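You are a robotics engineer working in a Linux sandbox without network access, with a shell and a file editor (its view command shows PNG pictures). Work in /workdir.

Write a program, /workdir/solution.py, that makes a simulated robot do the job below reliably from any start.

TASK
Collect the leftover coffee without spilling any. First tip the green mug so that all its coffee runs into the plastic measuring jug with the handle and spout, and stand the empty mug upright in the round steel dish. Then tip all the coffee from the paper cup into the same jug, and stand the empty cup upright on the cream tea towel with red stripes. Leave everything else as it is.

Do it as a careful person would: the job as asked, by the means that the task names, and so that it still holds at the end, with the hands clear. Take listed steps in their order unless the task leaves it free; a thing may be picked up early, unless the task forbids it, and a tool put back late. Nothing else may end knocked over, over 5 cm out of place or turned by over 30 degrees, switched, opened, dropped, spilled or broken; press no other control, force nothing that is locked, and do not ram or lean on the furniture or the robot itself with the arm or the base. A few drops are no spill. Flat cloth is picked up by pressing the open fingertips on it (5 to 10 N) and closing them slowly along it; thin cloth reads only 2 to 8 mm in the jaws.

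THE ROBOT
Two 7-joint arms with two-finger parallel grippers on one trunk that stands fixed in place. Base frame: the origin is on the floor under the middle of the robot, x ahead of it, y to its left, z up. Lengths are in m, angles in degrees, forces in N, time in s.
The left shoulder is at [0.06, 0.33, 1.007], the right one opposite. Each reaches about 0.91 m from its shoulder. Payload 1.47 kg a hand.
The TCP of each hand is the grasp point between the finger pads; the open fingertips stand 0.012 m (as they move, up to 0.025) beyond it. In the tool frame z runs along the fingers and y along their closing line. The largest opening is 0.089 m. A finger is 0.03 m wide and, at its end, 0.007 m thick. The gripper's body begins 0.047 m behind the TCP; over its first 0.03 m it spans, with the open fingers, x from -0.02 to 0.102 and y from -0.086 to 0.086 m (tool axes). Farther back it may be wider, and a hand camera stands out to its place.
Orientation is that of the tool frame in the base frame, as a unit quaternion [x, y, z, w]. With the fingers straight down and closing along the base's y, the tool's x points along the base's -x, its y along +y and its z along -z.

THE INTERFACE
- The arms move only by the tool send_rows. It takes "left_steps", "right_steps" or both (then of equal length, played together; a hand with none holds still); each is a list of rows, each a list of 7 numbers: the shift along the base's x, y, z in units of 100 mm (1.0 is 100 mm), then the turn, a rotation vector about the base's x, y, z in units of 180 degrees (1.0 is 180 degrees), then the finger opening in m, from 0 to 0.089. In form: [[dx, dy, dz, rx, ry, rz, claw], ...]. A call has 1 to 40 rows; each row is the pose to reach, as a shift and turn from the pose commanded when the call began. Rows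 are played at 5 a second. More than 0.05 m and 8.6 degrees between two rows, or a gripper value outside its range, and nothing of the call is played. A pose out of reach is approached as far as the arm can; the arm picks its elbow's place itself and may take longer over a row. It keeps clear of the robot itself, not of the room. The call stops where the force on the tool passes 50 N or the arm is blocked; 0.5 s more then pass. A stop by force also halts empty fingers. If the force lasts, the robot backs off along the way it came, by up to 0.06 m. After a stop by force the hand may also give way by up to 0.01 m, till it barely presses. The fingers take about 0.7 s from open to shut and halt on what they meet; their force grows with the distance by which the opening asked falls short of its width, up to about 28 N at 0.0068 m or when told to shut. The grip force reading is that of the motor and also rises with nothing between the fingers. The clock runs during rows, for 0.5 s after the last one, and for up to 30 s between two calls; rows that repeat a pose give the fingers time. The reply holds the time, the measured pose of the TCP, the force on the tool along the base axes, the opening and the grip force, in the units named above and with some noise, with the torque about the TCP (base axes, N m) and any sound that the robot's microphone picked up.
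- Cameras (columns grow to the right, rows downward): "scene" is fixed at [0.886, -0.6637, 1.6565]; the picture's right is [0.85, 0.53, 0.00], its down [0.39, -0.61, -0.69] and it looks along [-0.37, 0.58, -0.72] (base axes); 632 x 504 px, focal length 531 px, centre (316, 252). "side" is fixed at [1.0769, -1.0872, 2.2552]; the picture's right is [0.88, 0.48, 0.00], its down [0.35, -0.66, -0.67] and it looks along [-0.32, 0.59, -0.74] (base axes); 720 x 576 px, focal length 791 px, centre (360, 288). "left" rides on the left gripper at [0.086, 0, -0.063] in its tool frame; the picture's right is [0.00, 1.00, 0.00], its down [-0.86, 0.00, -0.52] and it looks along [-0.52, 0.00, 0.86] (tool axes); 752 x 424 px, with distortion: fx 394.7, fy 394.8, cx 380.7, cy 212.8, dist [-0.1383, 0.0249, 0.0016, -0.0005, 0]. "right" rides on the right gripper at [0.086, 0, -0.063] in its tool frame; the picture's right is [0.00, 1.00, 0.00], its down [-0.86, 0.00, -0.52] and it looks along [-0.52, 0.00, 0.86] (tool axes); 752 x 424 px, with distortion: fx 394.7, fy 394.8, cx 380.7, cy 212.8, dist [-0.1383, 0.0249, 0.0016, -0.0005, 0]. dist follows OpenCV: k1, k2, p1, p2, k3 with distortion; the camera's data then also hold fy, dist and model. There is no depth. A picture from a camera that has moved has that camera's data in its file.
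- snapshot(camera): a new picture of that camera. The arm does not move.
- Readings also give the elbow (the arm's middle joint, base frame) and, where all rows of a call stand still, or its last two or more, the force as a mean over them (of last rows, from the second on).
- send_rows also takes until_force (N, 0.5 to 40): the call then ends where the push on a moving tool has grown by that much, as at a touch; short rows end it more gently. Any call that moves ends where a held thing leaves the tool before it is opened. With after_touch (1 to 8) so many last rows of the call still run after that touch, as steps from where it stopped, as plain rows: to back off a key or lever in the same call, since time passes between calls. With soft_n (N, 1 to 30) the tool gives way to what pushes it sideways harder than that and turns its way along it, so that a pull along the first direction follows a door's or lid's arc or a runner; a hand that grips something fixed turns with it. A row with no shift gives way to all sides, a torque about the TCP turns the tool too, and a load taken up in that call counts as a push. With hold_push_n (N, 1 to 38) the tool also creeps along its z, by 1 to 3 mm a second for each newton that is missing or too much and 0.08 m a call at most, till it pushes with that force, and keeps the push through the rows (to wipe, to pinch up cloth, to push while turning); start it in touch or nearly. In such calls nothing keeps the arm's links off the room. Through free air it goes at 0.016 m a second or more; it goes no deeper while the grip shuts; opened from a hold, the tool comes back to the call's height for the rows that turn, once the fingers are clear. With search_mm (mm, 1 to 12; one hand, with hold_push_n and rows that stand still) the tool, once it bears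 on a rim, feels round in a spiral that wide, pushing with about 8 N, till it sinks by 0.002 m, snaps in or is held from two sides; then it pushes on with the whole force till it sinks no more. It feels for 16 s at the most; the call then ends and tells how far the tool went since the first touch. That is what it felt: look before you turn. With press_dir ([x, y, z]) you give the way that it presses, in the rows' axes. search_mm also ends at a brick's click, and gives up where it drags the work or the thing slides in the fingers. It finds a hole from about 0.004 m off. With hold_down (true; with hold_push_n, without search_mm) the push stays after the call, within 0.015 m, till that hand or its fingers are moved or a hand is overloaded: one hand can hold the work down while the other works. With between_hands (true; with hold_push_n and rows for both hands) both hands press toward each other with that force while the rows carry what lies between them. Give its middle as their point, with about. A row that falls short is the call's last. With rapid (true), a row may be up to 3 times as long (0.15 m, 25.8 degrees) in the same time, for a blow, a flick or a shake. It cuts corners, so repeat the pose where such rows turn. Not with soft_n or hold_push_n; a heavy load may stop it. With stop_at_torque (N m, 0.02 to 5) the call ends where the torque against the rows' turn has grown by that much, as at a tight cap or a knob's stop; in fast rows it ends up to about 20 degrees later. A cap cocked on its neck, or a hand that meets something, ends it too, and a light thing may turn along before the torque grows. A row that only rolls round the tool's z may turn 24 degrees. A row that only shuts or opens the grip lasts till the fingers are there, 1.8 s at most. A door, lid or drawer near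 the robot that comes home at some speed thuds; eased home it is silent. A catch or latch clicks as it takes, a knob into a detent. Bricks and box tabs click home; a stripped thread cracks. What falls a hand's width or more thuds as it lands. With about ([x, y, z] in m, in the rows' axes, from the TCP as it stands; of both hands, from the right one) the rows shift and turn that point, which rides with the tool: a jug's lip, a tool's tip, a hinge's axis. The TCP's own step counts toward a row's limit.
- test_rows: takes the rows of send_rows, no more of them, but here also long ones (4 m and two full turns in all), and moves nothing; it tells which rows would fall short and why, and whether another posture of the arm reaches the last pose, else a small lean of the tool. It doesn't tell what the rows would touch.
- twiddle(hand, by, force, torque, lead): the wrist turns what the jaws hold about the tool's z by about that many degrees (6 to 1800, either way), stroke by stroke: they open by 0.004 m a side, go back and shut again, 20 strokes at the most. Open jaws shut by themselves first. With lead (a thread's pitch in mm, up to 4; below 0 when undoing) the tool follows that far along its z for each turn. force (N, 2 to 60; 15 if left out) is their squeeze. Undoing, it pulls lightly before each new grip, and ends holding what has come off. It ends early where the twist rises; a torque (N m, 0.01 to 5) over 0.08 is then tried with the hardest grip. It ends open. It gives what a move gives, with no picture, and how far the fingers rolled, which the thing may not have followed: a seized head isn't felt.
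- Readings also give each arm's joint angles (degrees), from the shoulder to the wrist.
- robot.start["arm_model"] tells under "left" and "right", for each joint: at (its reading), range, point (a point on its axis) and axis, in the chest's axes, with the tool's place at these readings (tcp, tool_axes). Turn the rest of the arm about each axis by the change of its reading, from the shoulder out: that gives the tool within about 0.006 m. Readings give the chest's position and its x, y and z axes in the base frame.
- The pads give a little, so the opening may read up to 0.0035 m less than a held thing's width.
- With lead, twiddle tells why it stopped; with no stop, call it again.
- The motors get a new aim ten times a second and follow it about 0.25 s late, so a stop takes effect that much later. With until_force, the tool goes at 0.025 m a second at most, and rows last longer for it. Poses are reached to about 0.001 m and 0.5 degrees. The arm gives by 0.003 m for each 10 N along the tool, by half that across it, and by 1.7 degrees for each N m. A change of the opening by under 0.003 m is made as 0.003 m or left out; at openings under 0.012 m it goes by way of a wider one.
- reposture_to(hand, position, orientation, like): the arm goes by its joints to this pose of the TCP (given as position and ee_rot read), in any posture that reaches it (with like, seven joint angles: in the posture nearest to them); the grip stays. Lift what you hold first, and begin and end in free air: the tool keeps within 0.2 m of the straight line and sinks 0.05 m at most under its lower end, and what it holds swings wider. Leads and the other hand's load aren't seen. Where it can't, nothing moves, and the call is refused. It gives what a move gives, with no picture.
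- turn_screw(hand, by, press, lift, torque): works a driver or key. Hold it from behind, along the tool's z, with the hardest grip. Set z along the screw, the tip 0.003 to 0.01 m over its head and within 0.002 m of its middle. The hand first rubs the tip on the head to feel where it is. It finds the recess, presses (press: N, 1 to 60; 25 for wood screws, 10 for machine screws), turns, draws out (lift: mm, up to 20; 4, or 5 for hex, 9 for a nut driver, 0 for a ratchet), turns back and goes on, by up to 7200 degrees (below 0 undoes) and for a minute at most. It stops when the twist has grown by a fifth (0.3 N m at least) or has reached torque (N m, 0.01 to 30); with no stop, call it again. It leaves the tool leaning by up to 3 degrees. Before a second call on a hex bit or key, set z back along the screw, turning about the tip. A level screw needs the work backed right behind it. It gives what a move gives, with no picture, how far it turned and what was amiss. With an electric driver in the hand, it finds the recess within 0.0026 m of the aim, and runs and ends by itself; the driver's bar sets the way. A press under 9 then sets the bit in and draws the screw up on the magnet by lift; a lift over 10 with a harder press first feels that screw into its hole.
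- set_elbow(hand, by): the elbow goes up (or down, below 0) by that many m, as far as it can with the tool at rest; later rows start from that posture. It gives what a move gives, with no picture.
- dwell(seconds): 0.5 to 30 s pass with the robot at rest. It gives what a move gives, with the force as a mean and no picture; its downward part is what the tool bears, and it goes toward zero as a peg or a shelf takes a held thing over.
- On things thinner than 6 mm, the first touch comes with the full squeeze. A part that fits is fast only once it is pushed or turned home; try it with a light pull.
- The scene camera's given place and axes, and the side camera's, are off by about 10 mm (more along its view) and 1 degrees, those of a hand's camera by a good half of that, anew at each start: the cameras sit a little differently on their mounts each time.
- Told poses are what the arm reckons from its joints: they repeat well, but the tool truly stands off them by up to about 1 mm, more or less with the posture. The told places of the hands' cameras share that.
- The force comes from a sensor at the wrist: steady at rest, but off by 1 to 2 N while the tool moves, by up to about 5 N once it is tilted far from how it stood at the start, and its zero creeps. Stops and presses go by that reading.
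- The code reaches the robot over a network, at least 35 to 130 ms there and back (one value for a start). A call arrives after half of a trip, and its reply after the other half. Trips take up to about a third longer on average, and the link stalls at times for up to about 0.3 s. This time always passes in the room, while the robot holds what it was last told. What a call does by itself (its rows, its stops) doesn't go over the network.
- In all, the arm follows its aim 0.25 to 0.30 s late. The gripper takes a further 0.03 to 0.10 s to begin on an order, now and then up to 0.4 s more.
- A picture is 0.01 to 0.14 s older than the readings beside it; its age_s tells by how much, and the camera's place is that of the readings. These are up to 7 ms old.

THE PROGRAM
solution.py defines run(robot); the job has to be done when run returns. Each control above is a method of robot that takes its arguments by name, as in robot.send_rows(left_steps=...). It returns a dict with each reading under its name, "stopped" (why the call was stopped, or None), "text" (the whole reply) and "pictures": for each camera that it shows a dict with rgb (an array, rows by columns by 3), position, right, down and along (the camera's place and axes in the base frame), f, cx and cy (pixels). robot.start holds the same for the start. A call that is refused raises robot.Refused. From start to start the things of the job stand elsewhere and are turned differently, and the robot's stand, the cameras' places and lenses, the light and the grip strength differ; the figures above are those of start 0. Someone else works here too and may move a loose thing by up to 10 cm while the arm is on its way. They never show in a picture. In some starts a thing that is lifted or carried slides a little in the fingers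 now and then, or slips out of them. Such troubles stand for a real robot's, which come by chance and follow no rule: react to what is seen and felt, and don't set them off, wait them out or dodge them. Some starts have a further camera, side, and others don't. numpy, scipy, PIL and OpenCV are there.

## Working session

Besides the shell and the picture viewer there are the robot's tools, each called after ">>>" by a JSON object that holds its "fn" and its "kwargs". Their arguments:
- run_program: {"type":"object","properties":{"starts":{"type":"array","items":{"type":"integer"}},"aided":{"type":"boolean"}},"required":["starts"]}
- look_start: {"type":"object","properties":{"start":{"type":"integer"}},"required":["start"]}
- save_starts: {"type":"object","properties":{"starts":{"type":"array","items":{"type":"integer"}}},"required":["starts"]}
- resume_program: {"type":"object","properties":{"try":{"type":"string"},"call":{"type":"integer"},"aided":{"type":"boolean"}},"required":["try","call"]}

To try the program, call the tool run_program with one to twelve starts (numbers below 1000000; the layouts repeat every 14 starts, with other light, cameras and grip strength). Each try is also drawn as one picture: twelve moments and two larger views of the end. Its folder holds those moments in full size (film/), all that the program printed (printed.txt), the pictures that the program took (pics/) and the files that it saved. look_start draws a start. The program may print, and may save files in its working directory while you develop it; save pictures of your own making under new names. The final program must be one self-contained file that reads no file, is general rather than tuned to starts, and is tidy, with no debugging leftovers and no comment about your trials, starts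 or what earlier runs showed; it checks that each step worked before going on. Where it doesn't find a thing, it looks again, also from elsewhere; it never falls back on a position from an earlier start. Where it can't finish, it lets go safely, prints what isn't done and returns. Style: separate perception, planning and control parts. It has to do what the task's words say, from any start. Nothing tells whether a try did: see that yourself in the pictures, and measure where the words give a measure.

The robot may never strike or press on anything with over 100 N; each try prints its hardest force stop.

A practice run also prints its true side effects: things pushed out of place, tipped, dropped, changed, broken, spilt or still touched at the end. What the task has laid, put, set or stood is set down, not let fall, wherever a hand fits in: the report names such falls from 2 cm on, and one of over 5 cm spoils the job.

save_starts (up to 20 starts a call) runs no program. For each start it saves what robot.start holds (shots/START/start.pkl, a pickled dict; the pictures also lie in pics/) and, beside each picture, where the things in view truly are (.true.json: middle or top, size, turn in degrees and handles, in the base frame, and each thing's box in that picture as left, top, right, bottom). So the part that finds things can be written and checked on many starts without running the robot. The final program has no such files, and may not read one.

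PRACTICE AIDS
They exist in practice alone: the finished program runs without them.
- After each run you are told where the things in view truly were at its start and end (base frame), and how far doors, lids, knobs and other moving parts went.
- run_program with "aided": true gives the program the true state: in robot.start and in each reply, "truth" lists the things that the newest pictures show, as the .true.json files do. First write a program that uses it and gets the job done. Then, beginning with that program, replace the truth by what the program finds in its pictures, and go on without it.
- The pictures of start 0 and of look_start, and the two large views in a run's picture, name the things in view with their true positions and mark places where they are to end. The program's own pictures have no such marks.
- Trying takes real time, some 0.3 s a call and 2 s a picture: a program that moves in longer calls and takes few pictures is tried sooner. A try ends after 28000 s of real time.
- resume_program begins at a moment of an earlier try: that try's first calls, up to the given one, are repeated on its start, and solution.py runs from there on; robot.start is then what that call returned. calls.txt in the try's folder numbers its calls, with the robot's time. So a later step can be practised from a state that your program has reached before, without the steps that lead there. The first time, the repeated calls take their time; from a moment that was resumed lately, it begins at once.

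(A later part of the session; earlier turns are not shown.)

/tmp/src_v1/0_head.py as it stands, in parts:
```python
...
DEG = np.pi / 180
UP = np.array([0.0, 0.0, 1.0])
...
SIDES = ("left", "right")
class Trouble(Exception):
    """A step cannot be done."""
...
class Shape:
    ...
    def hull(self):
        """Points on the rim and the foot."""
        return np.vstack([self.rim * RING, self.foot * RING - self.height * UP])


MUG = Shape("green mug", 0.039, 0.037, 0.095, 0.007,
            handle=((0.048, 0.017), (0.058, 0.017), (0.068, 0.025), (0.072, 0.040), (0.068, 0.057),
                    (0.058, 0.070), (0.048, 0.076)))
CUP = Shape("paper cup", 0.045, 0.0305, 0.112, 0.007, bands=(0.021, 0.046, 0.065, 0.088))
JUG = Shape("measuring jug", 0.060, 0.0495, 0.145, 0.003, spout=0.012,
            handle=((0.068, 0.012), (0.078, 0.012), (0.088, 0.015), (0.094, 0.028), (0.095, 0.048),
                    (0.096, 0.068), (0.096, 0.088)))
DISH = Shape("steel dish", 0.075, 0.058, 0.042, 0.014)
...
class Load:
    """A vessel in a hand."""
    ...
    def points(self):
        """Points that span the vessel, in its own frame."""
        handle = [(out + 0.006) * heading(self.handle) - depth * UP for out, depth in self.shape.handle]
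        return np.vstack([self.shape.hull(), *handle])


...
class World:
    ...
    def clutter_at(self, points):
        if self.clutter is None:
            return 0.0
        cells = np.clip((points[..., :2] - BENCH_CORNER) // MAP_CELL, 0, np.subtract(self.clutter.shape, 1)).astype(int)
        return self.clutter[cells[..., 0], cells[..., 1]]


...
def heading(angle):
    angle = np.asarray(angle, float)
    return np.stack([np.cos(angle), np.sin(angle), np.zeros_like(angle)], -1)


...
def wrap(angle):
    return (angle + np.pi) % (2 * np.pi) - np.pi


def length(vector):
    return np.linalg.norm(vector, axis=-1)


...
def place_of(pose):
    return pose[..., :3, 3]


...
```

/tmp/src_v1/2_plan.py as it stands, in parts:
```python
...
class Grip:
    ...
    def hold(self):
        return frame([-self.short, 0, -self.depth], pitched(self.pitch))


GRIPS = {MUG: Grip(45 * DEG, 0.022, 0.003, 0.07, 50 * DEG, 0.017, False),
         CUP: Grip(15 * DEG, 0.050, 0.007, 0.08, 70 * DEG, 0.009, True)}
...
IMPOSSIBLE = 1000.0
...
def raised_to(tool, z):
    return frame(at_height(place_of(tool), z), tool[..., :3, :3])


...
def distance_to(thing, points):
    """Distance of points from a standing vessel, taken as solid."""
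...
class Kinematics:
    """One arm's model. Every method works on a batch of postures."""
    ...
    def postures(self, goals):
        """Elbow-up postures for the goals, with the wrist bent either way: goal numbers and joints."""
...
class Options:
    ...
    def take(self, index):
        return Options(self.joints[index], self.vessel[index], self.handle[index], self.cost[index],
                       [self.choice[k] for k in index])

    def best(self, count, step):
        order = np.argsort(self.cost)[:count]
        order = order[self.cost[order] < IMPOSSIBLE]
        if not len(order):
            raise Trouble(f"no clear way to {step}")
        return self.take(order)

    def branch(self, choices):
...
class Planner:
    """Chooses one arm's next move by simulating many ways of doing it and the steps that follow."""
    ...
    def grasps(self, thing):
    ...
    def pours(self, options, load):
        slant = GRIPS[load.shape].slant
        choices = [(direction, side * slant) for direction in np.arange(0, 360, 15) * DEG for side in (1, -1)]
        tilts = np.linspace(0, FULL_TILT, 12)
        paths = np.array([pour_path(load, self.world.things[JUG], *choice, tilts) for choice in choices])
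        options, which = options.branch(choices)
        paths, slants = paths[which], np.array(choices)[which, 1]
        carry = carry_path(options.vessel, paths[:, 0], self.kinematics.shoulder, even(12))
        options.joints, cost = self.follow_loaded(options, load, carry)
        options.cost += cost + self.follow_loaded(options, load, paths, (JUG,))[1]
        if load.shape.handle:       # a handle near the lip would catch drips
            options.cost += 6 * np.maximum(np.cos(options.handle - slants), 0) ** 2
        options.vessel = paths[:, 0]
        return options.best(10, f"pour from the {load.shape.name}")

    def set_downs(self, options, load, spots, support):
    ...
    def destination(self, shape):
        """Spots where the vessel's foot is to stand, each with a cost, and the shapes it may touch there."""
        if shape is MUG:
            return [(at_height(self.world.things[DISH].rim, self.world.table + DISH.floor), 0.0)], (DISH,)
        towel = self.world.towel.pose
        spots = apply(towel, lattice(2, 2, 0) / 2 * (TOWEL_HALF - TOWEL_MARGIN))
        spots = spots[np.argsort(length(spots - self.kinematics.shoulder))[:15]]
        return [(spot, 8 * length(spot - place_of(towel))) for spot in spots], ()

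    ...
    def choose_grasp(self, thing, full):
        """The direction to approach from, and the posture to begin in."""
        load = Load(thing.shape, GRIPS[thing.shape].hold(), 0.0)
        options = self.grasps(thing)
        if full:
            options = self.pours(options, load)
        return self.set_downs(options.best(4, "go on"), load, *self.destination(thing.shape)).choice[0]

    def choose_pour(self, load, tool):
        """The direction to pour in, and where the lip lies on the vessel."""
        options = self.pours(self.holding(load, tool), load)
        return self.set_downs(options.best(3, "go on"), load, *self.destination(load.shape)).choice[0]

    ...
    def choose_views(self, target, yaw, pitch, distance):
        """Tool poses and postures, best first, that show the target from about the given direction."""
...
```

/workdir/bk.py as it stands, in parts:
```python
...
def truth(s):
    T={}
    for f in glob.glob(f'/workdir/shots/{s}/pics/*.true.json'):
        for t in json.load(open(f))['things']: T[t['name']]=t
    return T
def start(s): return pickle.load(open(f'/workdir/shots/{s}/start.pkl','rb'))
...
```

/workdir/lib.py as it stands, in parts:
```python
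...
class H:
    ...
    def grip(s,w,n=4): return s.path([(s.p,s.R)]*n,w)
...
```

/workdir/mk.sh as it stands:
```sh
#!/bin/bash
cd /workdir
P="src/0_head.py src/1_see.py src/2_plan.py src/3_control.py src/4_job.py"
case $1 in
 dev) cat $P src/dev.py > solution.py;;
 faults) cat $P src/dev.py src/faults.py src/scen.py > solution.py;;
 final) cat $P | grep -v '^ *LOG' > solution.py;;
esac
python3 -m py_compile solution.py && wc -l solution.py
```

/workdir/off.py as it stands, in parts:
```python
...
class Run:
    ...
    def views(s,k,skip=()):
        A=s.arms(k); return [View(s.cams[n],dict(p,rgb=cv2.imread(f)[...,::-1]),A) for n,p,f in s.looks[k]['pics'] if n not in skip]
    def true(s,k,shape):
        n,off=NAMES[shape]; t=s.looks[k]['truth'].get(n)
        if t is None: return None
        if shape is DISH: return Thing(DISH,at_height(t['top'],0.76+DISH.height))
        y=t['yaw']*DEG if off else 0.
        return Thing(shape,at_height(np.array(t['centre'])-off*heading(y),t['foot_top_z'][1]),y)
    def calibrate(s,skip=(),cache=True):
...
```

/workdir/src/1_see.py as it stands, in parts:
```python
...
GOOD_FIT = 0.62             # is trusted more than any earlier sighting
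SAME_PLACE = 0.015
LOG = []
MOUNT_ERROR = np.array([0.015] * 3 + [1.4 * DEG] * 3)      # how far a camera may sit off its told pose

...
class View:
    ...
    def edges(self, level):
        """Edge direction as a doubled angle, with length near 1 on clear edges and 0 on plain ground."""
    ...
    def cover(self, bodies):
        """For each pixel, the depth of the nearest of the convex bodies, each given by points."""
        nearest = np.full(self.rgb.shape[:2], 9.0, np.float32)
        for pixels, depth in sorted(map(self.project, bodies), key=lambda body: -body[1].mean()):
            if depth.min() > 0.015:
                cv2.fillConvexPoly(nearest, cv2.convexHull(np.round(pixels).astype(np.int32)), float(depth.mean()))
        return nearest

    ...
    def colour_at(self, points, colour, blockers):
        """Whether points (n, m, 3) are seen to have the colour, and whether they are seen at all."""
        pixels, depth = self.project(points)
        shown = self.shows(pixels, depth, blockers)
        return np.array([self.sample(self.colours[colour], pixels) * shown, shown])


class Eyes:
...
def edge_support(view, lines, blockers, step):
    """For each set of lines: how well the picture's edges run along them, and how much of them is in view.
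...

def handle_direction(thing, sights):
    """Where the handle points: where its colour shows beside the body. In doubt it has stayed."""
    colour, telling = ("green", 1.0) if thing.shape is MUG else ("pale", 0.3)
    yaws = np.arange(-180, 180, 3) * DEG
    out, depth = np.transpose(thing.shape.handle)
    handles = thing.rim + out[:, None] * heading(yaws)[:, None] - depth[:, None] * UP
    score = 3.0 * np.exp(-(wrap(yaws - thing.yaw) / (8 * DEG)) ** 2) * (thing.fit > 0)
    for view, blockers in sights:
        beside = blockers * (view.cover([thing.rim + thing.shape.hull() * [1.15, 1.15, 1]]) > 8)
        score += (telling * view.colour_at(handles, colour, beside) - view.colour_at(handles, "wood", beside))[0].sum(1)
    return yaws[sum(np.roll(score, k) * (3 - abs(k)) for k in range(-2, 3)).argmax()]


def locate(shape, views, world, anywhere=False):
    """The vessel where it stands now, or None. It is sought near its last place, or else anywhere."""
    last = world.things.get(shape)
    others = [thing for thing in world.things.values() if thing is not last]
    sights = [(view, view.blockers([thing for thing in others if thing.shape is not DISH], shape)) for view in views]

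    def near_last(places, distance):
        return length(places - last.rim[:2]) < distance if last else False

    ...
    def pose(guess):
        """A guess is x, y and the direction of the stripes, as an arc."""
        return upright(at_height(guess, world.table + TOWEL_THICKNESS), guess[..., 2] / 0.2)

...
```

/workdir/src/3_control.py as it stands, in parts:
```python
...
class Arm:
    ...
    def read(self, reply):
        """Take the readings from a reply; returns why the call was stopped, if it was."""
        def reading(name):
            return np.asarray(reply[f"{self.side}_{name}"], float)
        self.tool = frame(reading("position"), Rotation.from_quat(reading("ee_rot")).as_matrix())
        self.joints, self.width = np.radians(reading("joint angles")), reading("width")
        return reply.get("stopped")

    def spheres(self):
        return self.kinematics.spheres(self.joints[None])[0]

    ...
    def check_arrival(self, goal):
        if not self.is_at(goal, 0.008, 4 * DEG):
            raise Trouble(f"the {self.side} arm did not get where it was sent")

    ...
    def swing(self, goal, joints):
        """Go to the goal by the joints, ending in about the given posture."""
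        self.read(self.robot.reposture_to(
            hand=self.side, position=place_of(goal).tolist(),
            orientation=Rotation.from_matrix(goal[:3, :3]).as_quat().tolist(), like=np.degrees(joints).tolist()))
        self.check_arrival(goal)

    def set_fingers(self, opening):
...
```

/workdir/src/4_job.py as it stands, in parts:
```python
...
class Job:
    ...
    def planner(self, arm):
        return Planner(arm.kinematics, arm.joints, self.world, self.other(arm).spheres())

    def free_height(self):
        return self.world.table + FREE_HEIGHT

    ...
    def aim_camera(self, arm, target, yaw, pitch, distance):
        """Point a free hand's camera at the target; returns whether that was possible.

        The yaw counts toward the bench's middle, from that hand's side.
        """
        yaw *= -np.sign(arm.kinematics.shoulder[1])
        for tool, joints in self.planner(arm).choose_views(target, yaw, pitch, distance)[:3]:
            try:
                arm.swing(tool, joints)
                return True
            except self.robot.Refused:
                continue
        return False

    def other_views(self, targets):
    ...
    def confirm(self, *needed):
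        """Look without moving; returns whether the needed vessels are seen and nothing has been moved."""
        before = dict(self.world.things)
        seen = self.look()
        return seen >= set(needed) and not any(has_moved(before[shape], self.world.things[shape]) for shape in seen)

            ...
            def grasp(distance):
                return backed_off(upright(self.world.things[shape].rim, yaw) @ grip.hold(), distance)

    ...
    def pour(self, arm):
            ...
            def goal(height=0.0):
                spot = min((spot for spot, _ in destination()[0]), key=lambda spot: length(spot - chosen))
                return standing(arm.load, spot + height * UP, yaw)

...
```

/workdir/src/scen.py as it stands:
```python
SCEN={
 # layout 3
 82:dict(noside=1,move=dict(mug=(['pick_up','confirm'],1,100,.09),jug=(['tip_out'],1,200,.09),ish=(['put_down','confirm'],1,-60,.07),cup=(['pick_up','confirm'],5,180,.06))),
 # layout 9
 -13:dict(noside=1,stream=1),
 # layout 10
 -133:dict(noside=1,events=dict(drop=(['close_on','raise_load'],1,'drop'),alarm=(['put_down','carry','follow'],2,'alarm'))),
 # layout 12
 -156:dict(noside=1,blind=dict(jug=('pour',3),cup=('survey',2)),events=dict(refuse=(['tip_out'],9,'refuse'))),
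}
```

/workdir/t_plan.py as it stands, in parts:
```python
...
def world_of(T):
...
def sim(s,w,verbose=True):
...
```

View /workdir/v/jh.png

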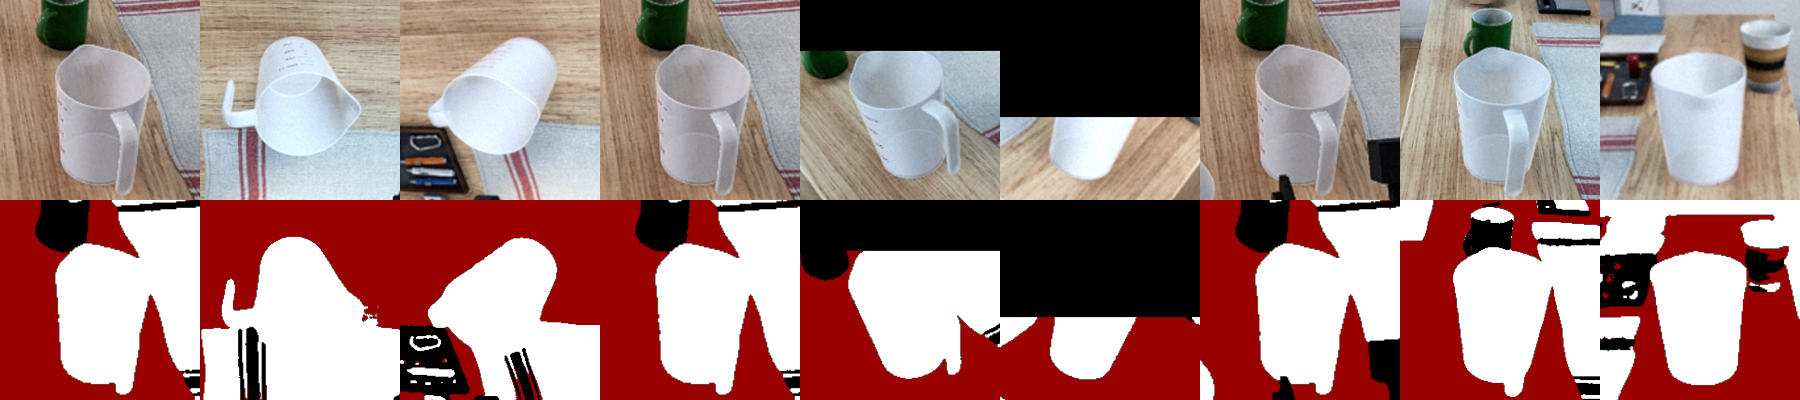

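```bash
cd /workdir; cat > t_jh2.py <<'E'
from off import *
out=[]
def parts(thing,sights):
    colour="green" if thing.shape is MUG else "pale"
    yaws = np.arange(-180, 180, 3) * DEG
    o, depth = np.transpose(thing.shape.handle)
    handles = thing.rim + o[:, None] * heading(yaws)[:, None] - depth[:, None] * UP
    P=np.zeros((6,len(yaws)))
    for view, blockers in sights:
        body=view.cover([thing.rim + thing.shape.hull() * [1.15, 1.15, 1]])
        beside = blockers * (body > 8)
        P[0]+=view.colour_at(handles, colour, beside)[0].sum(1); P[1]+=view.colour_at(handles, "wood", beside)[0].sum(1)
        for k,(w,st) in enumerate(((.008,.002),(.008,.004),(.006,.004))):
            fl=handles[:,None]+w*np.array([-1,1])[:,None,None]*heading(yaws+np.pi/2)[:,None,None]
            e=edge_support(view,fl,np.minimum(blockers,body),st); P[2+k]+=e[0]
        P[5]+=e[1]
    return P
for d in sorted(glob.glob('runs/00[689]_*')+glob.glob('runs/010*')):
    R=Run(d); R.calibrate(skip=() ,cache=True)
    for skip in ((),('side',)):
        for ks in ((0,1,2),(4,),(5,),(8,),(14,),(20,)):
            if ks[-1]>=len(R.looks): continue
            V=sum((R.views(k,skip) for k in ks),[])
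            things=[R.true(ks[-1],s) for s in (MUG,JUG,CUP)]; held=V[0].loads
            for sh in (JUG,MUG):
                if sh in held: continue
                t=R.true(ks[-1],sh); t.rim=t.rim+np.random.randn(3)*[.0015,.0015,0]
                sights=[(v,v.blockers([x for x in things if x.shape not in held],sh)) for v in V]
                out.append((d,skip,ks,sh.name,t.yaw,parts(t,sights)))
pickle.dump(out,open('/tmp/jh.pkl','wb'))
E
time python3 t_jh2.py >/dev/null; cat > t_jh3.py <<'E'
import pickle,numpy as np
D=pickle.load(open('/tmp/jh.pkl','rb')); yaws=np.arange(-180,180,3)
def ev(name,wc,k,we,ws=0):
    r=[]
    for sv in (True,False):
      for skip in ((),('side',)):
        e=[]
        for d,s,ks,n,y,P in D:
            if n!=name or s!=skip or (len(ks)>1)!=sv: continue
            sc=wc*P[0]-P[1]+we*(P[k]-ws*P[5]); sc=sum(np.roll(sc,j)*(3-abs(j)) for j in range(-2,3))
            e.append(abs((yaws[sc.argmax()]-np.degrees(y)+180)%360-180))
        e=np.array(e); r.append('%d/%d p90 %2.0f'%((e>20).sum(),len(e),np.percentile(e,90)))
    print(name,wc,k,we,ws,' | '.join(r))
for a in ((.3,2,0),(.3,2,5),(.3,2,10),(.3,3,5),(.3,3,10),(.3,4,10),(.1,2,10),(.1,3,10),(.1,4,10),(0,3,10),(.3,3,20),(.3,2,20),(.3,2,10,.2),(.3,3,10,.2)): ev('measuring jug',*a)
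for a in ((1,2,0),(1,2,5),(1,2,10),(1,3,5),(1,3,10),(1,4,10)): ev('green mug',*a)
E
python3 t_jh3.py
```

```text
measuring jug 0.3 2 0 0 1/24 p90  3 | 1/24 p90  3 | 12/120 p90 11 | 12/120 p90 10
measuring jug 0.3 2 5 0 0/24 p90  3 | 0/24 p90  3 | 7/120 p90  3 | 6/120 p90  3
measuring jug 0.3 2 10 0 0/24 p90  3 | 0/24 p90  3 | 7/120 p90  3 | 12/120 p90 11
measuring jug 0.3 3 5 0 0/24 p90  3 | 0/24 p90  3 | 5/120 p90  3 | 5/120 p90  3
measuring jug 0.3 3 10 0 0/24 p90  3 | 0/24 p90  3 | 9/120 p90  3 | 11/120 p90  6
measuring jug 0.3 4 10 0 0/24 p90  3 | 0/24 p90  3 | 14/120 p90 58 | 14/120 p90 58
measuring jug 0.1 2 10 0 0/24 p90  3 | 0/24 p90  3 | 4/120 p90  3 | 8/120 p90  4
measuring jug 0.1 3 10 0 0/24 p90  3 | 0/24 p90  3 | 6/120 p90  3 | 7/120 p90  3
measuring jug 0.1 4 10 0 0/24 p90  3 | 0/24 p90  3 | 10/120 p90  6 | 10/120 p90  9
measuring jug 0 3 10 0 0/24 p90  3 | 0/24 p90  3 | 6/120 p90  3 | 8/120 p90  3
measuring jug 0.3 3 20 0 0/24 p90  3 | 0/24 p90  3 | 13/120 p90 54 | 14/120 p90 58
measuring jug 0.3 2 20 0 0/24 p90  3 | 0/24 p90  3 | 15/120 p90 58 | 12/120 p90 11
measuring jug 0.3 2 10 0.2 0/24 p90  3 | 0/24 p90  3 | 3/120 p90  3 | 4/120 p90  3
measuring jug 0.3 3 10 0.2 0/24 p90  3 | 0/24 p90  3 | 4/120 p90  3 | 5/120 p90  3
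green mug 1 2 0 0 0/24 p90  4 | 0/24 p90  3 | 9/72 p90 28 | 15/72 p90 94
green mug 1 2 5 0 0/24 p90  3 | 0/24 p90  3 | 9/72 p90 96 | 13/72 p90 137
green mug 1 2 10 0 0/24 p90  3 | 0/24 p90  3 | 11/72 p90 133 | 14/72 p90 137
green mug 1 3 5 0 0/24 p90  3 | 0/24 p90  3 | 9/72 p90 96 | 13/72 p90 137
green mug 1 3 10 0 0/24 p90  3 | 0/24 p90  3 | 11/72 p90 133 | 14/72 p90 137
green mug 1 4 10 0 0/24 p90  3 | 0/24 p90  3 | 10/72 p90 115 | 14/72 p90 154
real	4m9.638s
user	5m48.444s
sys	0m16.411s
```

```bash
cd /workdir; sed -i '/^for a in/d' t_jh3.py; cat >> t_jh3.py <<'E'
for a in ((.15,2,6,.2),(.15,2,10,.2),(.2,2,8,.2),(.15,3,8,.2),(.15,2,8,.3),(.2,3,8,.3),(.2,2,5,.2)): ev('measuring jug',*a)
for a in ((1,2,8,.2),(1,2,8,.3),(1,3,8,.3)): ev('green mug',*a)
from collections import Counter
for name,wc in(('green mug',1),('measuring jug',.2)):
  C=[]
  for d,s,ks,n,y,P in D:
    if n!=name or not s: continue
    sc=wc*P[0]-P[1]+8*(P[2]-.25*P[5]); pr=3*np.exp(-(((yaws-np.degrees(y)+180)%360-180)/8)**2)
    f=lambda sc:abs((yaws[sum(np.roll(sc,j)*(3-abs(j)) for j in range(-2,3)).argmax()]-np.degrees(y)+180)%360-180)
    if f(sc)>20: C.append((d[9:],ks[0],round(sc.max(),1),int(f(sc+pr))))
  print(name,C)
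E
python3 t_jh3.py
```

```text
measuring jug 0.15 2 6 0.2 0/24 p90  3 | 0/24 p90  3 | 0/120 p90  3 | 0/120 p90  3
measuring jug 0.15 2 10 0.2 0/24 p90  3 | 0/24 p90  3 | 1/120 p90  3 | 1/120 p90  3
measuring jug 0.2 2 8 0.2 0/24 p90  3 | 0/24 p90  3 | 1/120 p90  3 | 1/120 p90  3
measuring jug 0.15 3 8 0.2 0/24 p90  3 | 0/24 p90  3 | 1/120 p90  3 | 1/120 p90  3
measuring jug 0.15 2 8 0.3 0/24 p90  3 | 0/24 p90  3 | 9/120 p90  3 | 12/120 p90  8
measuring jug 0.2 3 8 0.3 0/24 p90  3 | 0/24 p90  3 | 6/120 p90  3 | 9/120 p90  3
measuring jug 0.2 2 5 0.2 0/24 p90  3 | 0/24 p90  3 | 2/120 p90  3 | 1/120 p90  3
green mug 1 2 8 0.2 0/24 p90  3 | 0/24 p90  3 | 7/72 p90 16 | 11/72 p90 110
green mug 1 2 8 0.3 0/24 p90  3 | 0/24 p90  3 | 4/72 p90  5 | 8/72 p90 27
green mug 1 3 8 0.3 0/24 p90  3 | 0/24 p90  3 | 4/72 p90  5 | 8/72 p90 27
green mug [('start6', 5, np.float64(0.1), 1), ('start7', 5, np.float64(2.5), 0), ('start7', 20, np.float64(2.1), 0), ('start3', 20, np.float64(1.7), 1), ('start9', 20, np.float64(2.4), 1), ('start101', 20, np.float64(1.1), 0), ('start102', 20, np.float64(1.2), 1), ('start104', 20, np.float64(1.1), 1), ('start105', 20, np.float64(0.8), 0), ('start143', 8, np.float64(2.1), 1)]
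measuring jug [('start150', 4, np.float64(1.6), 1), ('start150', 5, np.float64(2.2), 1), ('start150', 8, np.float64(1.6), 1), ('start150', 14, np.float64(2.0), 1), ('start150', 20, np.float64(2.0), 2)]
```

```bash
cd /workdir; python3 - <<'E'
t=open('src/1_see.py').read()
a=t.index('def handle_direction'); b=t.index('def locate(shape')
t=t[:a]+'''def handle_direction(thing, sights):
    """Where the handle points: where its colour shows beside the body, or its edges. In doubt it has stayed."""
    colour, by_colour, by_edges = ("green", 1.0, 0.0) if thing.shape is MUG else ("pale", 0.15, 6.0)
    yaws = np.arange(-180, 180, 3) * DEG
    out, depth = np.transpose(thing.shape.handle)
    handles = thing.rim + out[:, None] * heading(yaws)[:, None] - depth[:, None] * UP
    flanks = np.stack([handles + aside * heading(yaws + np.pi / 2)[:, None] for aside in (-0.008, 0.008)], 1)
    score = 3.0 * np.exp(-(wrap(yaws - thing.yaw) / (8 * DEG)) ** 2) * (thing.fit > 0)
    for view, blockers in sights:
        body = view.cover([thing.rim + thing.shape.hull() * [1.15, 1.15, 1]])
        own, wood = (view.colour_at(handles, name, blockers * (body == FAR))[0].sum(1) for name in (colour, "wood"))
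        fit, shown = edge_support(view, flanks, np.minimum(blockers, body), 0.002)
        score += by_colour * own - wood + by_edges * (fit - 0.2 * shown)
    return yaws[sum(np.roll(score, k) * (3 - abs(k)) for k in range(-2, 3)).argmax()]


'''+t[b:]
t=t.replace('np.full(self.rgb.shape[:2], 9.0, np.float32)','np.full(self.rgb.shape[:2], FAR, np.float32)')
t=t.replace('''SAME_PLACE = 0.015
''','''SAME_PLACE = 0.015
FAR = 9.0                   # the depth of a pixel that nothing covers
''')
open('src/1_see.py','w').write(t)
E
cat > t_mv.py <<'E'
from t_plan import *
import copy
rng=np.random.default_rng(int(sys.argv[1])); bad=0; N=int(sys.argv[2])
for k in range(N):
    s=int(rng.integers(14)); w=world_of(truth(s)); sh=[MUG,JUG,CUP,DISH][rng.integers(4)]; t=w.things[sh]; r0=t.rim.copy()
    while True:
        t.rim=r0+rng.uniform(.06,.10)*heading(rng.uniform(0,6.283))
        pts=t.rim+Load(sh,None,t.yaw).points()*[1,1,0]-[0,0,sh.height-.02]
        if t.rim[0]-sh.foot>0.30 and not w.clutter_at(pts).any() and all(distance_to(o,pts).min()>0.02 for o in w.things.values() if o is not t): break
    d=min(length((o.rim-t.rim)[:2]) for o in w.things.values() if o is not t); r1=t.rim.copy()
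    try: c=sim(s,w,0); print(s,sh.name,(r1-r0)[:2],r1[:2],'near %.2f'%d,np.round(c,0).ravel(),flush=True)
    except Trouble as e: print(s,sh.name,(r1-r0)[:2],r1[:2],'near %.2f'%d,'TROUBLE',e,flush=True)
E
(OMP_NUM_THREADS=1 timeout 560 python3 t_mv.py 1 60 > /tmp/mv1.txt 2>&1 &) ; OMP_NUM_THREADS=1 timeout 560 python3 t_mv.py 2 60 > /tmp/mv2.txt 2>&1; sleep 3; cat /tmp/mv1.txt /tmp/mv2.txt | wc -l; cat /tmp/mv1.txt /tmp/mv2.txt | grep -i "TROUBLE\|error"; cat /tmp/mv[12].txt | awk '{m=0; for(i=NF-5;i<=NF;i++){x=$i; gsub(/[\[\]]/,"",x); if(x+0>m)m=x+0} if(m>14)print}' | grep -v TROUBLE
```

```text
105
1 measuring jug [ 0.07 -0.05] [ 0.63 -0.17] near 0.27 TROUBLE no clear way to set the paper cup down
```

```bash
cd /workdir; cat > t_mv2.py <<'E'
from t_plan import *
w=world_of(truth(1)); w.things[JUG].rim[:2]=[0.63,-0.17]; print(w.towel.pose[:3,3])
try: sim(1,w,1)
except Trouble as e: print(e)
E
sed -i 's/        spots = spots\[np.argsort(length(spots - self.kinematics.shoulder))\[:15\]\]/XXDEL/' src/2_plan.py; sed -i '/XXDEL/d' src/2_plan.py; time python3 t_mv2.py; sed -n 325,333p src/2_plan.py
```

```text
[0.84 0.05 0.76]
1 green mug t2 n 12 yaw -141 handle 156 c 0.2 [  -4.   29.    4.   74.   27.  112. -138.] | pour -120 -50 c 0.7 [ 30.  33.   4.  81.  42.  36. -66.] | set -75 [0.47 0.49 0.77] c 0.4 [ -18.   20.  -24.  120.   49.   75. -144.]
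no clear way to set the paper cup down
    def destination(self, shape):
        """Spots where the vessel's foot is to stand, each with a cost, and the shapes it may touch there."""
        if shape is MUG:
            return [(at_height(self.world.things[DISH].rim, self.world.table + DISH.floor), 0.0)], (DISH,)
        towel = self.world.towel.pose
        spots = apply(towel, lattice(2, 2, 0) / 2 * (TOWEL_HALF - TOWEL_MARGIN))
        return [(spot, 8 * length(spot - place_of(towel))) for spot in spots], ()

    def spare_spots(self, origin):
real	0m12.080s
user	0m10.918s
sys	0m1.267s
```

```bash
cd /workdir; cat >> t_mv2.py <<'E'
st=start(1); K={k:Kinematics(st,k) for k in SIDES}; q={k:np.radians(st[k+'_joint angles']) for k in SIDES}
def P(k):
    o=SIDES[k=='left']; return Planner(K[k],q[k],w,K[o].spheres(q[o][None])[0])
q['right']=P('right').choose_views(np.array([0.5,-0.3,0.76]),0,75*DEG,0.5)[0][1]
v=P('left').choose_views(w.things[JUG].rim,-90*DEG,35*DEG,0.45)[0]; q['left']=v[1]; print('left hand at',place_of(v[0]))
p=P('right'); load=Load(CUP,GRIPS[CUP].hold(),0.); o=p.pours(p.grasps(w.things[CUP]),load); print(o.cost, np.degrees(o.joints).round())
for k in range(len(o.cost)):
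    try: r=p.set_downs(o.take([k]),load,*p.destination(CUP)); print(k,r.cost)
    except Trouble as e: print(k,e)
p.fixed=K['right'].stand
r=p.set_downs(o.take([0]),load,*p.destination(CUP)); print('without other arm',r.cost)
E
python3 t_mv2.py
```

```text
[0.84 0.05 0.76]
1 green mug t2 n 12 yaw -141 handle 156 c 0.2 [  -4.   29.    4.   74.   27.  112. -138.] | pour -120 -50 c 0.7 [ 30.  33.   4.  81.  42.  36. -66.] | set -75 [0.47 0.49 0.77] c 0.4 [ -18.   20.  -24.  120.   49.   75. -144.]
no clear way to set the paper cup down
left hand at [0.63 0.14 1.07]
[0.85 0.86 0.86 0.86 0.87 0.88 0.89 0.89 0.89 0.91] [[ -29.    7.   24.  128.   87.   67. -132.]
 [ -29.   18.   21.  114.   71.   79. -129.]
 [ -28.    7.   23.  128.   87.   67. -132.]
 [ -30.   18.   22.  114.   71.   79. -129.]
 [ -27.   18.   19.  114.   71.   80. -129.]
 [ -26.    7.   21.  128.   87.   67. -132.]
 [  36.    7.    2.  127.  -87.   71.  132.]
 [ -26.   -2.   29.  137.  107.   54. -135.]
 [ -25.   18.   17.  114.   72.   80. -129.]
 [ -25.   -2.   28.  137.  107.   54. -135.]]
0 no clear way to set the paper cup down
1 no clear way to set the paper cup down
2 no clear way to set the paper cup down
3 no clear way to set the paper cup down
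4 no clear way to set the paper cup down
5 no clear way to set the paper cup down
6 [1.9]
7 no clear way to set the paper cup down
8 no clear way to set the paper cup down
9 no clear way to set the paper cup downTraceback (most recent call last):
  File "/workdir/t_mv2.py", line 15, in <module>
    r=p.set_downs(o.take([0]),load,*p.destination(CUP)); print('without other arm',r.cost)
  File "<string>", line 519, in set_downs
  File "<string>", line 404, in best
t_plan.Trouble: no clear way to set the paper cup down
```

```bash
cd /workdir; python3 - <<'E'
def sub(f,a,b):
    t=open(f).read(); assert t.count(a)==1,(f,a,t.count(a)); open(f,'w').write(t.replace(a,b))
P='src/2_plan.py'
sub(P,'''        order = np.argsort(self.cost)[:count]
        order = order[self.cost[order] < IMPOSSIBLE]
        if not len(order):
            raise Trouble(f"no clear way to {step}")
        return self.take(order)
''','''        """The cheapest plans that leave the arm in clearly different postures."""
        cost, chosen = self.cost, []
        while len(chosen) < count and cost.min() < IMPOSSIBLE:
            chosen.append(cost.argmin())
            cost = np.where(length(self.joints - self.joints[chosen[-1]]) < 25 * DEG, IMPOSSIBLE, cost)
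        if not chosen:
            raise Trouble(f"no clear way to {step}")
        return self.take(chosen)
''')
sub(P,'''        return options.best(10, f"pour from''','''        return options.best(6, f"pour from''')
sub(P,'''self.set_downs(options.best(4, "go on"), load,''','''self.set_downs(options, load,''')
sub(P,'''self.set_downs(options.best(3, "go on"), load,''','''self.set_downs(options, load,''')
E
sed -i '/^st=start(1)/,$d' t_mv2.py; OMP_NUM_THREADS=1 python3 t_mv2.py | cut -c1-200; (OMP_NUM_THREADS=1 python3 t_plan.py 1 2 3 4 5 6 7 > /tmp/p1.txt &); OMP_NUM_THREADS=1 python3 t_plan.py 8 9 10 11 12 13 14 > /tmp/p2.txt; sleep 8; cat /tmp/p1.txt /tmp/p2.txt | sed 's/\[[-0-9. ]\{28,\}\]//g' | cut -c1-150
```

```text
[0.84 0.05 0.76]
1 green mug t2 n 12 yaw -153 handle 168 c 0.2 [  -0.   37.    5.   61.   22.  120. -144.] | pour -120 -50 c 0.7 [ 31.  33.   2.  81.  44.  37. -67.] | set -75 [0.47 0.49 0.77] c 0.4 [ -15.   21.  -27.
1 paper cup t11 n 12 yaw 35 handle -110 c 1.9 [ -32.  -23.  -20.  153.   76.   72. -129.] | pour 15 -70 c 0.4 [  -8.   17.   -3.  114.   76.   85. -131.] | set 45 [0.72 0.12 0.76] c 4.1 [  31.   54.  
1 green mug t2 n 12 yaw -153 handle 168 c 0.2  | pour -120 -50 c 0.5  | set -75 [0.47 0.49 0.77] c 0.3 
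1 paper cup t11 n 12 yaw 75 handle -150 c 0.4  | pour -15 -70 c 0.4  | set 90 [ 0.72 -0.01  0.76] c 5.4 
2 green mug t2 n 12 yaw -112 handle 36 c 0.4  | pour -135 -50 c 0.6  | set -75 [0.49 0.4  0.77] c 0.2 
2 paper cup t10 n 12 yaw 102 handle -40 c 0.5  | pour 45 -70 c 0.3  | set 75 [0.79 0.05 0.76] c 0.6 
3 green mug t2 n 12 yaw -110 handle -168 c 0.3  | pour -135 -50 c 0.5  | set -60 [0.45 0.54 0.77] c 0.3 
3 paper cup t10 n 12 yaw 53 handle -120 c 0.4  | pour 45 -70 c 0.3  | set 75 [0.78 0.05 0.76] c 1.0 
4 green mug t2 n 12 yaw -148 handle 168 c 0.3  | pour -135 -50 c 0.5  | set -75 [0.47 0.45 0.77] c 0.3 
4 paper cup t10 n 12 yaw 79 handle 100 c 0.4  | pour 45 -70 c 0.3  | set 75 [0.78 0.04 0.76] c 1.2 
5 green mug t2 n 10 yaw -146 handle -48 c 1.4  | pour -120 50 c 0.3  | set -105 [0.49 0.46 0.77] c 0.2 
5 paper cup t10 n 10 yaw 70 handle 30 c 0.4  | pour 45 -70 c 0.4  | set 75 [0.78 0.05 0.76] c 1.0 
6 green mug t2 n 10 yaw -71 handle -168 c 0.2  | pour -135 -50 c 0.4  | set -45 [0.53 0.54 0.77] c 0.3 
6 paper cup t10 n 12 yaw 68 handle -160 c 0.4  | pour 30 -70 c 0.3  | set 75 [ 0.78 -0.01  0.76] c 1.2 
7 green mug t2 n 12 yaw -93 handle -168 c 0.3  | pour -150 -50 c 0.5  | set -75 [0.43 0.53 0.77] c 0.4 
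7 paper cup t11 n 12 yaw 58 handle 90 c 0.4  | pour 75 -70 c 0.3  | set 90 [0.73 0.05 0.76] c 1.0 
8 green mug t1 n 9 yaw 40 handle -168 c 0.2  | pour 45 50 c 0.4  | set 90 [0.51 0.47 0.77] c 0.2 
8 paper cup t10 n 12 yaw 102 handle -130 c 0.5  | pour 60 -70 c 0.3  | set 75 [0.78 0.05 0.76] c 1.0 
9 green mug t2 n 9 yaw 23 handle -36 c 0.5  | pour 30 50 c 0.5  | set 105 [0.41 0.44 0.77] c 0.3 
9 paper cup t11 n 12 yaw 44 handle 120 c 0.4  | pour 75 -70 c 0.3  | set 90 [0.73 0.05 0.76] c 1.1 
10 green mug t1 n 9 yaw 59 handle 168 c 0.3  | pour 45 50 c 0.4  | set 105 [0.51 0.51 0.77] c 0.3 
10 paper cup t9 n 12 yaw 103 handle -50 c 0.5  | pour 30 -70 c 0.3  | set 90 [ 0.72 -0.01  0.76] c 2.8 
11 green mug t2 n 12 yaw 110 handle -156 c 0.3  | pour 45 50 c 0.9  | set 105 [0.42 0.46 0.77] c 0.3 
11 paper cup t10 n 12 yaw -101 handle 150 c 0.6  | pour 15 70 c 0.3  | set -15 [0.74 0.05 0.76] c 0.5 
12 green mug t1 n 4 yaw -120 handle -36 c 0.4  | pour 0 50 c 0.8  | set -45 [0.47 0.48 0.77] c 0.4 
12 paper cup t10 n 12 yaw 67 handle -170 c 1.2  | pour 45 -70 c 0.5  | set 75 [0.73 0.04 0.76] c 1.2 
13 green mug t1 n 10 yaw 42 handle -48 c 0.7  | pour 30 50 c 0.5  | set 105 [0.51 0.56 0.77] c 0.3 
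13 paper cup t9 n 12 yaw -126 handle 160 c 0.5  | pour 15 70 c 0.3  | set 0 [0.78 0.05 0.76] c 1.0 
14 green mug t1 n 9 yaw 15 handle 156 c 0.6  | pour 45 50 c 0.4  | set 75 [0.55 0.42 0.77] c 0.2 
14 paper cup t11 n 12 yaw 73 handle 0 c 0.4  | pour 30 -70 c 0.4  | set 60 [0.83 0.04 0.76] c 1.3 
```

```bash
cd /workdir; python3 - <<'E'
def sub(f,a,b):
    t=open(f).read(); assert t.count(a)==1,(f,a,t.count(a)); open(f,'w').write(t.replace(a,b))
P='src/2_plan.py'
sub(P,'''TOWEL_MARGIN))
''','''TOWEL_MARGIN))
        spots = spots[np.argsort(length(spots - self.kinematics.shoulder))[:15]]
''')
E
f(){ sed 's/\[[-0-9. ]\{28,\}\]//g' | grep -v mug | cut -c1-150; }
(OMP_NUM_THREADS=1 python3 t_mv2.py | f;  OMP_NUM_THREADS=1 python3 t_plan.py 1 10 | cut -c1-260 | grep cup) > /tmp/a.txt & 
sed 's#src/#/tmp/src_v1/#g' t_plan.py > t_plan_old.py; OMP_NUM_THREADS=1 python3 t_plan_old.py 1 10 | cut -c1-260 | grep cup; wait; cat /tmp/a.txt; rm t_plan_old.py; python3 -c "
from bk import start
print(start(0)['arm_model']['right']['range'])"
```

```text
1 paper cup t5 n 12 yaw 75 handle -150 c 0.4 [ -52.   18.    3.  107.   56.  107. -135.] | pour 0 -70 c 0.4 [ -26.   -8.   27.  143.   96.   68. -134.] | set 90 [ 0.72 -0.01  0.76] c 5.6 [  -6.   68.   25.   64.   61.   63. -123.]
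10 paper cup t5 n 12 yaw 103 handle -50 c 0.5 [ -45.   26.    4.   94.   42.  122. -142.] | pour 30 -70 c 0.3 [ -24.   10.   20.  124.   67.   88. -134.] | set 90 [ 0.72 -0.01  0.76] c 2.8 [  -3.   67.   21.   64.   66.   65. -124.]
[0.84 0.05 0.76]
1 paper cup t7 n 12 yaw 35 handle -110 c 1.9  | pour 15 -70 c 0.4  | set 45 [0.72 0.12 0.76] c 4.1 
1 paper cup t7 n 12 yaw 75 handle -150 c 0.4 [ -52.   18.    3.  107.   56.  107. -135.] | pour -15 -70 c 0.4 [ -23.  -17.   33.  150.  118.   55. -135.] | set 90 [ 0.72 -0.01  0.76] c 5.4 [  -7.   68.   27.   64.   59.   62. -123.]
10 paper cup t6 n 12 yaw 103 handle -50 c 0.5 [ -45.   26.    4.   94.   42.  122. -142.] | pour 30 -70 c 0.3 [ -24.   10.   20.  124.   67.   88. -134.] | set 90 [ 0.72 -0.01  0.76] c 2.8 [  -3.   67.   21.   64.   66.   65. -124.]
[[-175.0, 175.0], [-116.0, 118.0], [-175.0, 175.0], [-3.0, 181.0], [-175.0, 175.0], [-95.0, 178.0], [-175.0, 175.0]]
```

```bash
cd /workdir; ./mk.sh final; python3 -m pyflakes solution.py 2>&1 | head; awk 'length>120{print FNR": "length}' solution.py; grep -n "LOG\|print" solution.py; python3 - <<'E'
import ast,re
src=open('solution.py').read(); T=ast.parse(src)
names=[n.name for n in ast.walk(T) if isinstance(n,(ast.FunctionDef,ast.ClassDef))]+[t.id for n in T.body if isinstance(n,ast.Assign) for t in n.targets if isinstance(t,ast.Name)]
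print([n for n in names if len(re.findall(r'\b'+n+r'\b',src))<2])
E
sed -n '/^class Job/,$p' solution.py | sed -n '125,235p'
```

```text
1466 solution.py
python3.13: No module named pyflakes
1257:                print(f"With the {arm.side} arm: {trouble}.")
1423:                print(f"Trying again: {trouble}.")
1450:                print(f"The {arm.side} hand stays where it is: {trouble}.")
1463:        print(f"Stopped: {trouble}.")
1466:    print(f"Not done: {'; '.join(undone)}." if undone else "Done.")
[]
    # ---- picking up

    def withdraw(self, arm, distance):
        """Take the open hand back from a vessel and up into free air."""
        arm.move(backed_off(arm.tool, distance), 0.04)
        arm.move(raised_to(arm.tool, max(self.free_height(), arm.tool[2, 3])))

    def choose_approach(self, shape):
        """The nearest arm that can deal with the vessel, with its approach; the other one is set to watch the jug."""
        thing = self.world.things[shape]
        way = np.array([thing.rim, self.world.things[DISH].rim if shape is MUG else place_of(self.world.towel.pose)])
        for arm in sorted(self.arms, key=lambda arm: length(way - arm.kinematics.shoulder).sum()):
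            self.aim_camera(self.other(arm), self.world.things[JUG].rim, 90 * DEG, 35 * DEG, 0.45)
            try:
                return arm, *self.planner(arm).choose_grasp(thing, shape not in self.emptied)
            except Trouble as trouble:
                print(f"With the {arm.side} arm: {trouble}.")
        raise Trouble(f"neither arm can deal with the {shape.name}")

    def pick_up(self, shape):
        """Take hold of the vessel, looking before each part of the approach; returns the arm that has it."""
        grip = GRIPS[shape]
        for _ in range(ATTEMPTS):
            arm, yaw, posture = self.choose_approach(shape)

            def grasp(distance):
                return backed_off(upright(self.world.things[shape].rim, yaw) @ grip.hold(), distance)

            arm.swing(raised_to(grasp(grip.standoff), self.free_height()), posture)
            if self.confirm(shape) and not arm.feel(grasp(grip.standoff), 0.025, 5) and self.confirm(shape):
                if not arm.feel(grasp(0), 0.025, 4) and self.confirm(shape) and self.close_on(arm, shape, yaw):
                    return arm
                self.withdraw(arm, grip.standoff)
            self.withdraw(arm, 0)
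            self.find(shape)
        raise Trouble(f"could not get hold of the {shape.name}")

    def close_on(self, arm, shape, yaw):
        """Close the fingers on the vessel, if it stands between them, and raise it."""
        thing = self.world.things[shape]
        hold = np.linalg.inv(upright(thing.rim, yaw)) @ arm.tool
        if length(place_of(hold) - place_of(GRIPS[shape].hold())) > 0.008:
            return False
        hold[1, 3] = 0          # the fingers centre it
        load = Load(shape, hold, thing.yaw - yaw)
        arm.set_fingers(opening_for(load))
        arm.load = load
        self.origins.setdefault(shape, at_height(thing.rim, self.world.table))
        del self.world.things[shape]
        arm.move(frame(0.012 * UP) @ arm.tool, 0.015)
        self.look()
        self.raise_load(arm)
        return True

    def raise_load(self, arm):
        """Bring the vessel upright to the height at which it is carried."""
        arm.move(self.planner(arm).raised(arm.load, arm.tool) @ arm.load.hold, 0.06)

    def carry(self, arm, goal):
        """Carry the upright vessel to a pose at that height."""
        self.raise_load(arm)
        rows = min(arm.rows_to(goal @ arm.load.hold, 0.07, 15 * DEG), ROWS_PER_CALL)
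        path = carry_path(arm.load.pose(arm.tool), goal, arm.kinematics.shoulder, eased(rows))
        arm.follow(path @ arm.load.hold)

    # ---- pouring

    def pour(self, arm):
        shape = arm.load.shape
        for _ in range(ATTEMPTS):
            self.find(JUG)
            direction, slant = self.planner(arm).choose_pour(arm.load, arm.tool)
            self.carry(arm, pour_path(arm.load, self.world.things[JUG], direction, slant, np.zeros(1))[0])
            if self.tip_out(arm, direction, slant):
                self.emptied.add(shape)
                return
        raise Trouble(f"could not empty the {shape.name}")

    def tip_out(self, arm, direction, slant):
        """Tip the vessel while the jug is seen under its lip, and right it again; returns whether it ran dry."""
        def tip(start, end, speed):
            tilts = np.linspace(start, end, int(abs(end - start) / speed / ROW_TIME) + 2)
            path = pour_path(arm.load, jug, direction, slant, tilts) @ arm.load.hold
            arm.move(path[0], 0.04)
            arm.follow(path[1:])

        def has_run_dry():
            arm.rest(2.5)
            self.look()
            own_view = next(view for view in self.views if view.camera.name == arm.side)
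            return (arm.load.pose(arm.tool)[2, 2] < np.cos(EMPTY_TILT)
                    and not is_running(arm.load, arm.tool, slant, own_view))

        jug, tilt, dry = self.world.things[JUG], 0.0, False
        for next_tilt in (*LOOK_TILTS, FULL_TILT, FULL_TILT, FULL_TILT):
            if JUG not in self.look() or length(self.world.things[JUG].rim - jug.rim) > SAME_PLACE:
                break
            jug = self.world.things[JUG]
            tip(tilt, next_tilt, POUR_SPEED)
            tilt = next_tilt
            dry = tilt == FULL_TILT and has_run_dry()
            if dry:
                break
        tip(tilt, 0.0, RETURN_SPEED)
        return dry

    # ---- putting down

    def put_down(self, arm, destination):
        """Stand the vessel on one of the spots that destination() names, and let go of it."""
        shape, support = arm.load.shape, destination()[1]
```

```bash
cd /workdir; python3 - <<'E'
def sub(f,a,b):
    t=open(f).read(); assert t.count(a)==1,(f,a,t.count(a)); open(f,'w').write(t.replace(a,b))
C='src/3_control.py'; J='src/4_job.py'
sub(C,'''        """Go to the goal by the joints, ending in about the given posture."""
        self.read(self.robot.reposture_to(
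            hand=self.side, position=place_of(goal).tolist(),
            orientation=Rotation.from_matrix(goal[:3, :3]).as_quat().tolist(), like=np.degrees(joints).tolist()))
        self.check_arrival(goal)
''','''        """Go to the goal by the joints, ending in about the given posture; returns whether there was a way."""
        try:
            self.read(self.robot.reposture_to(
                hand=self.side, position=place_of(goal).tolist(),
                orientation=Rotation.from_matrix(goal[:3, :3]).as_quat().tolist(), like=np.degrees(joints).tolist()))
        except self.robot.Refused:
            return False
        self.check_arrival(goal)
        return True
''')
sub(J,'''        for tool, joints in self.planner(arm).choose_views(target, yaw, pitch, distance)[:3]:
            try:
                arm.swing(tool, joints)
                return True
            except self.robot.Refused:
                continue
        return False
''','''        return any(arm.swing(*view) for view in self.planner(arm).choose_views(target, yaw, pitch, distance)[:3])
''')
sub(J,'''            arm.swing(raised_to(grasp(grip.standoff), self.free_height()), posture)
            if self.confirm(shape) and not''','''            if not arm.swing(raised_to(grasp(grip.standoff), self.free_height()), posture):
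                self.aim_camera(arm, self.world.things[shape].rim, 0, 65 * DEG, 0.45)       # begin from elsewhere
            elif self.confirm(shape) and not''')
sub(J,'''    def pour(self, arm):
''','''    def pour(self, arm):
        """Carry the vessel over the jug and empty it there."""
''')
E
./mk.sh final
```

```text
1466 solution.py
```

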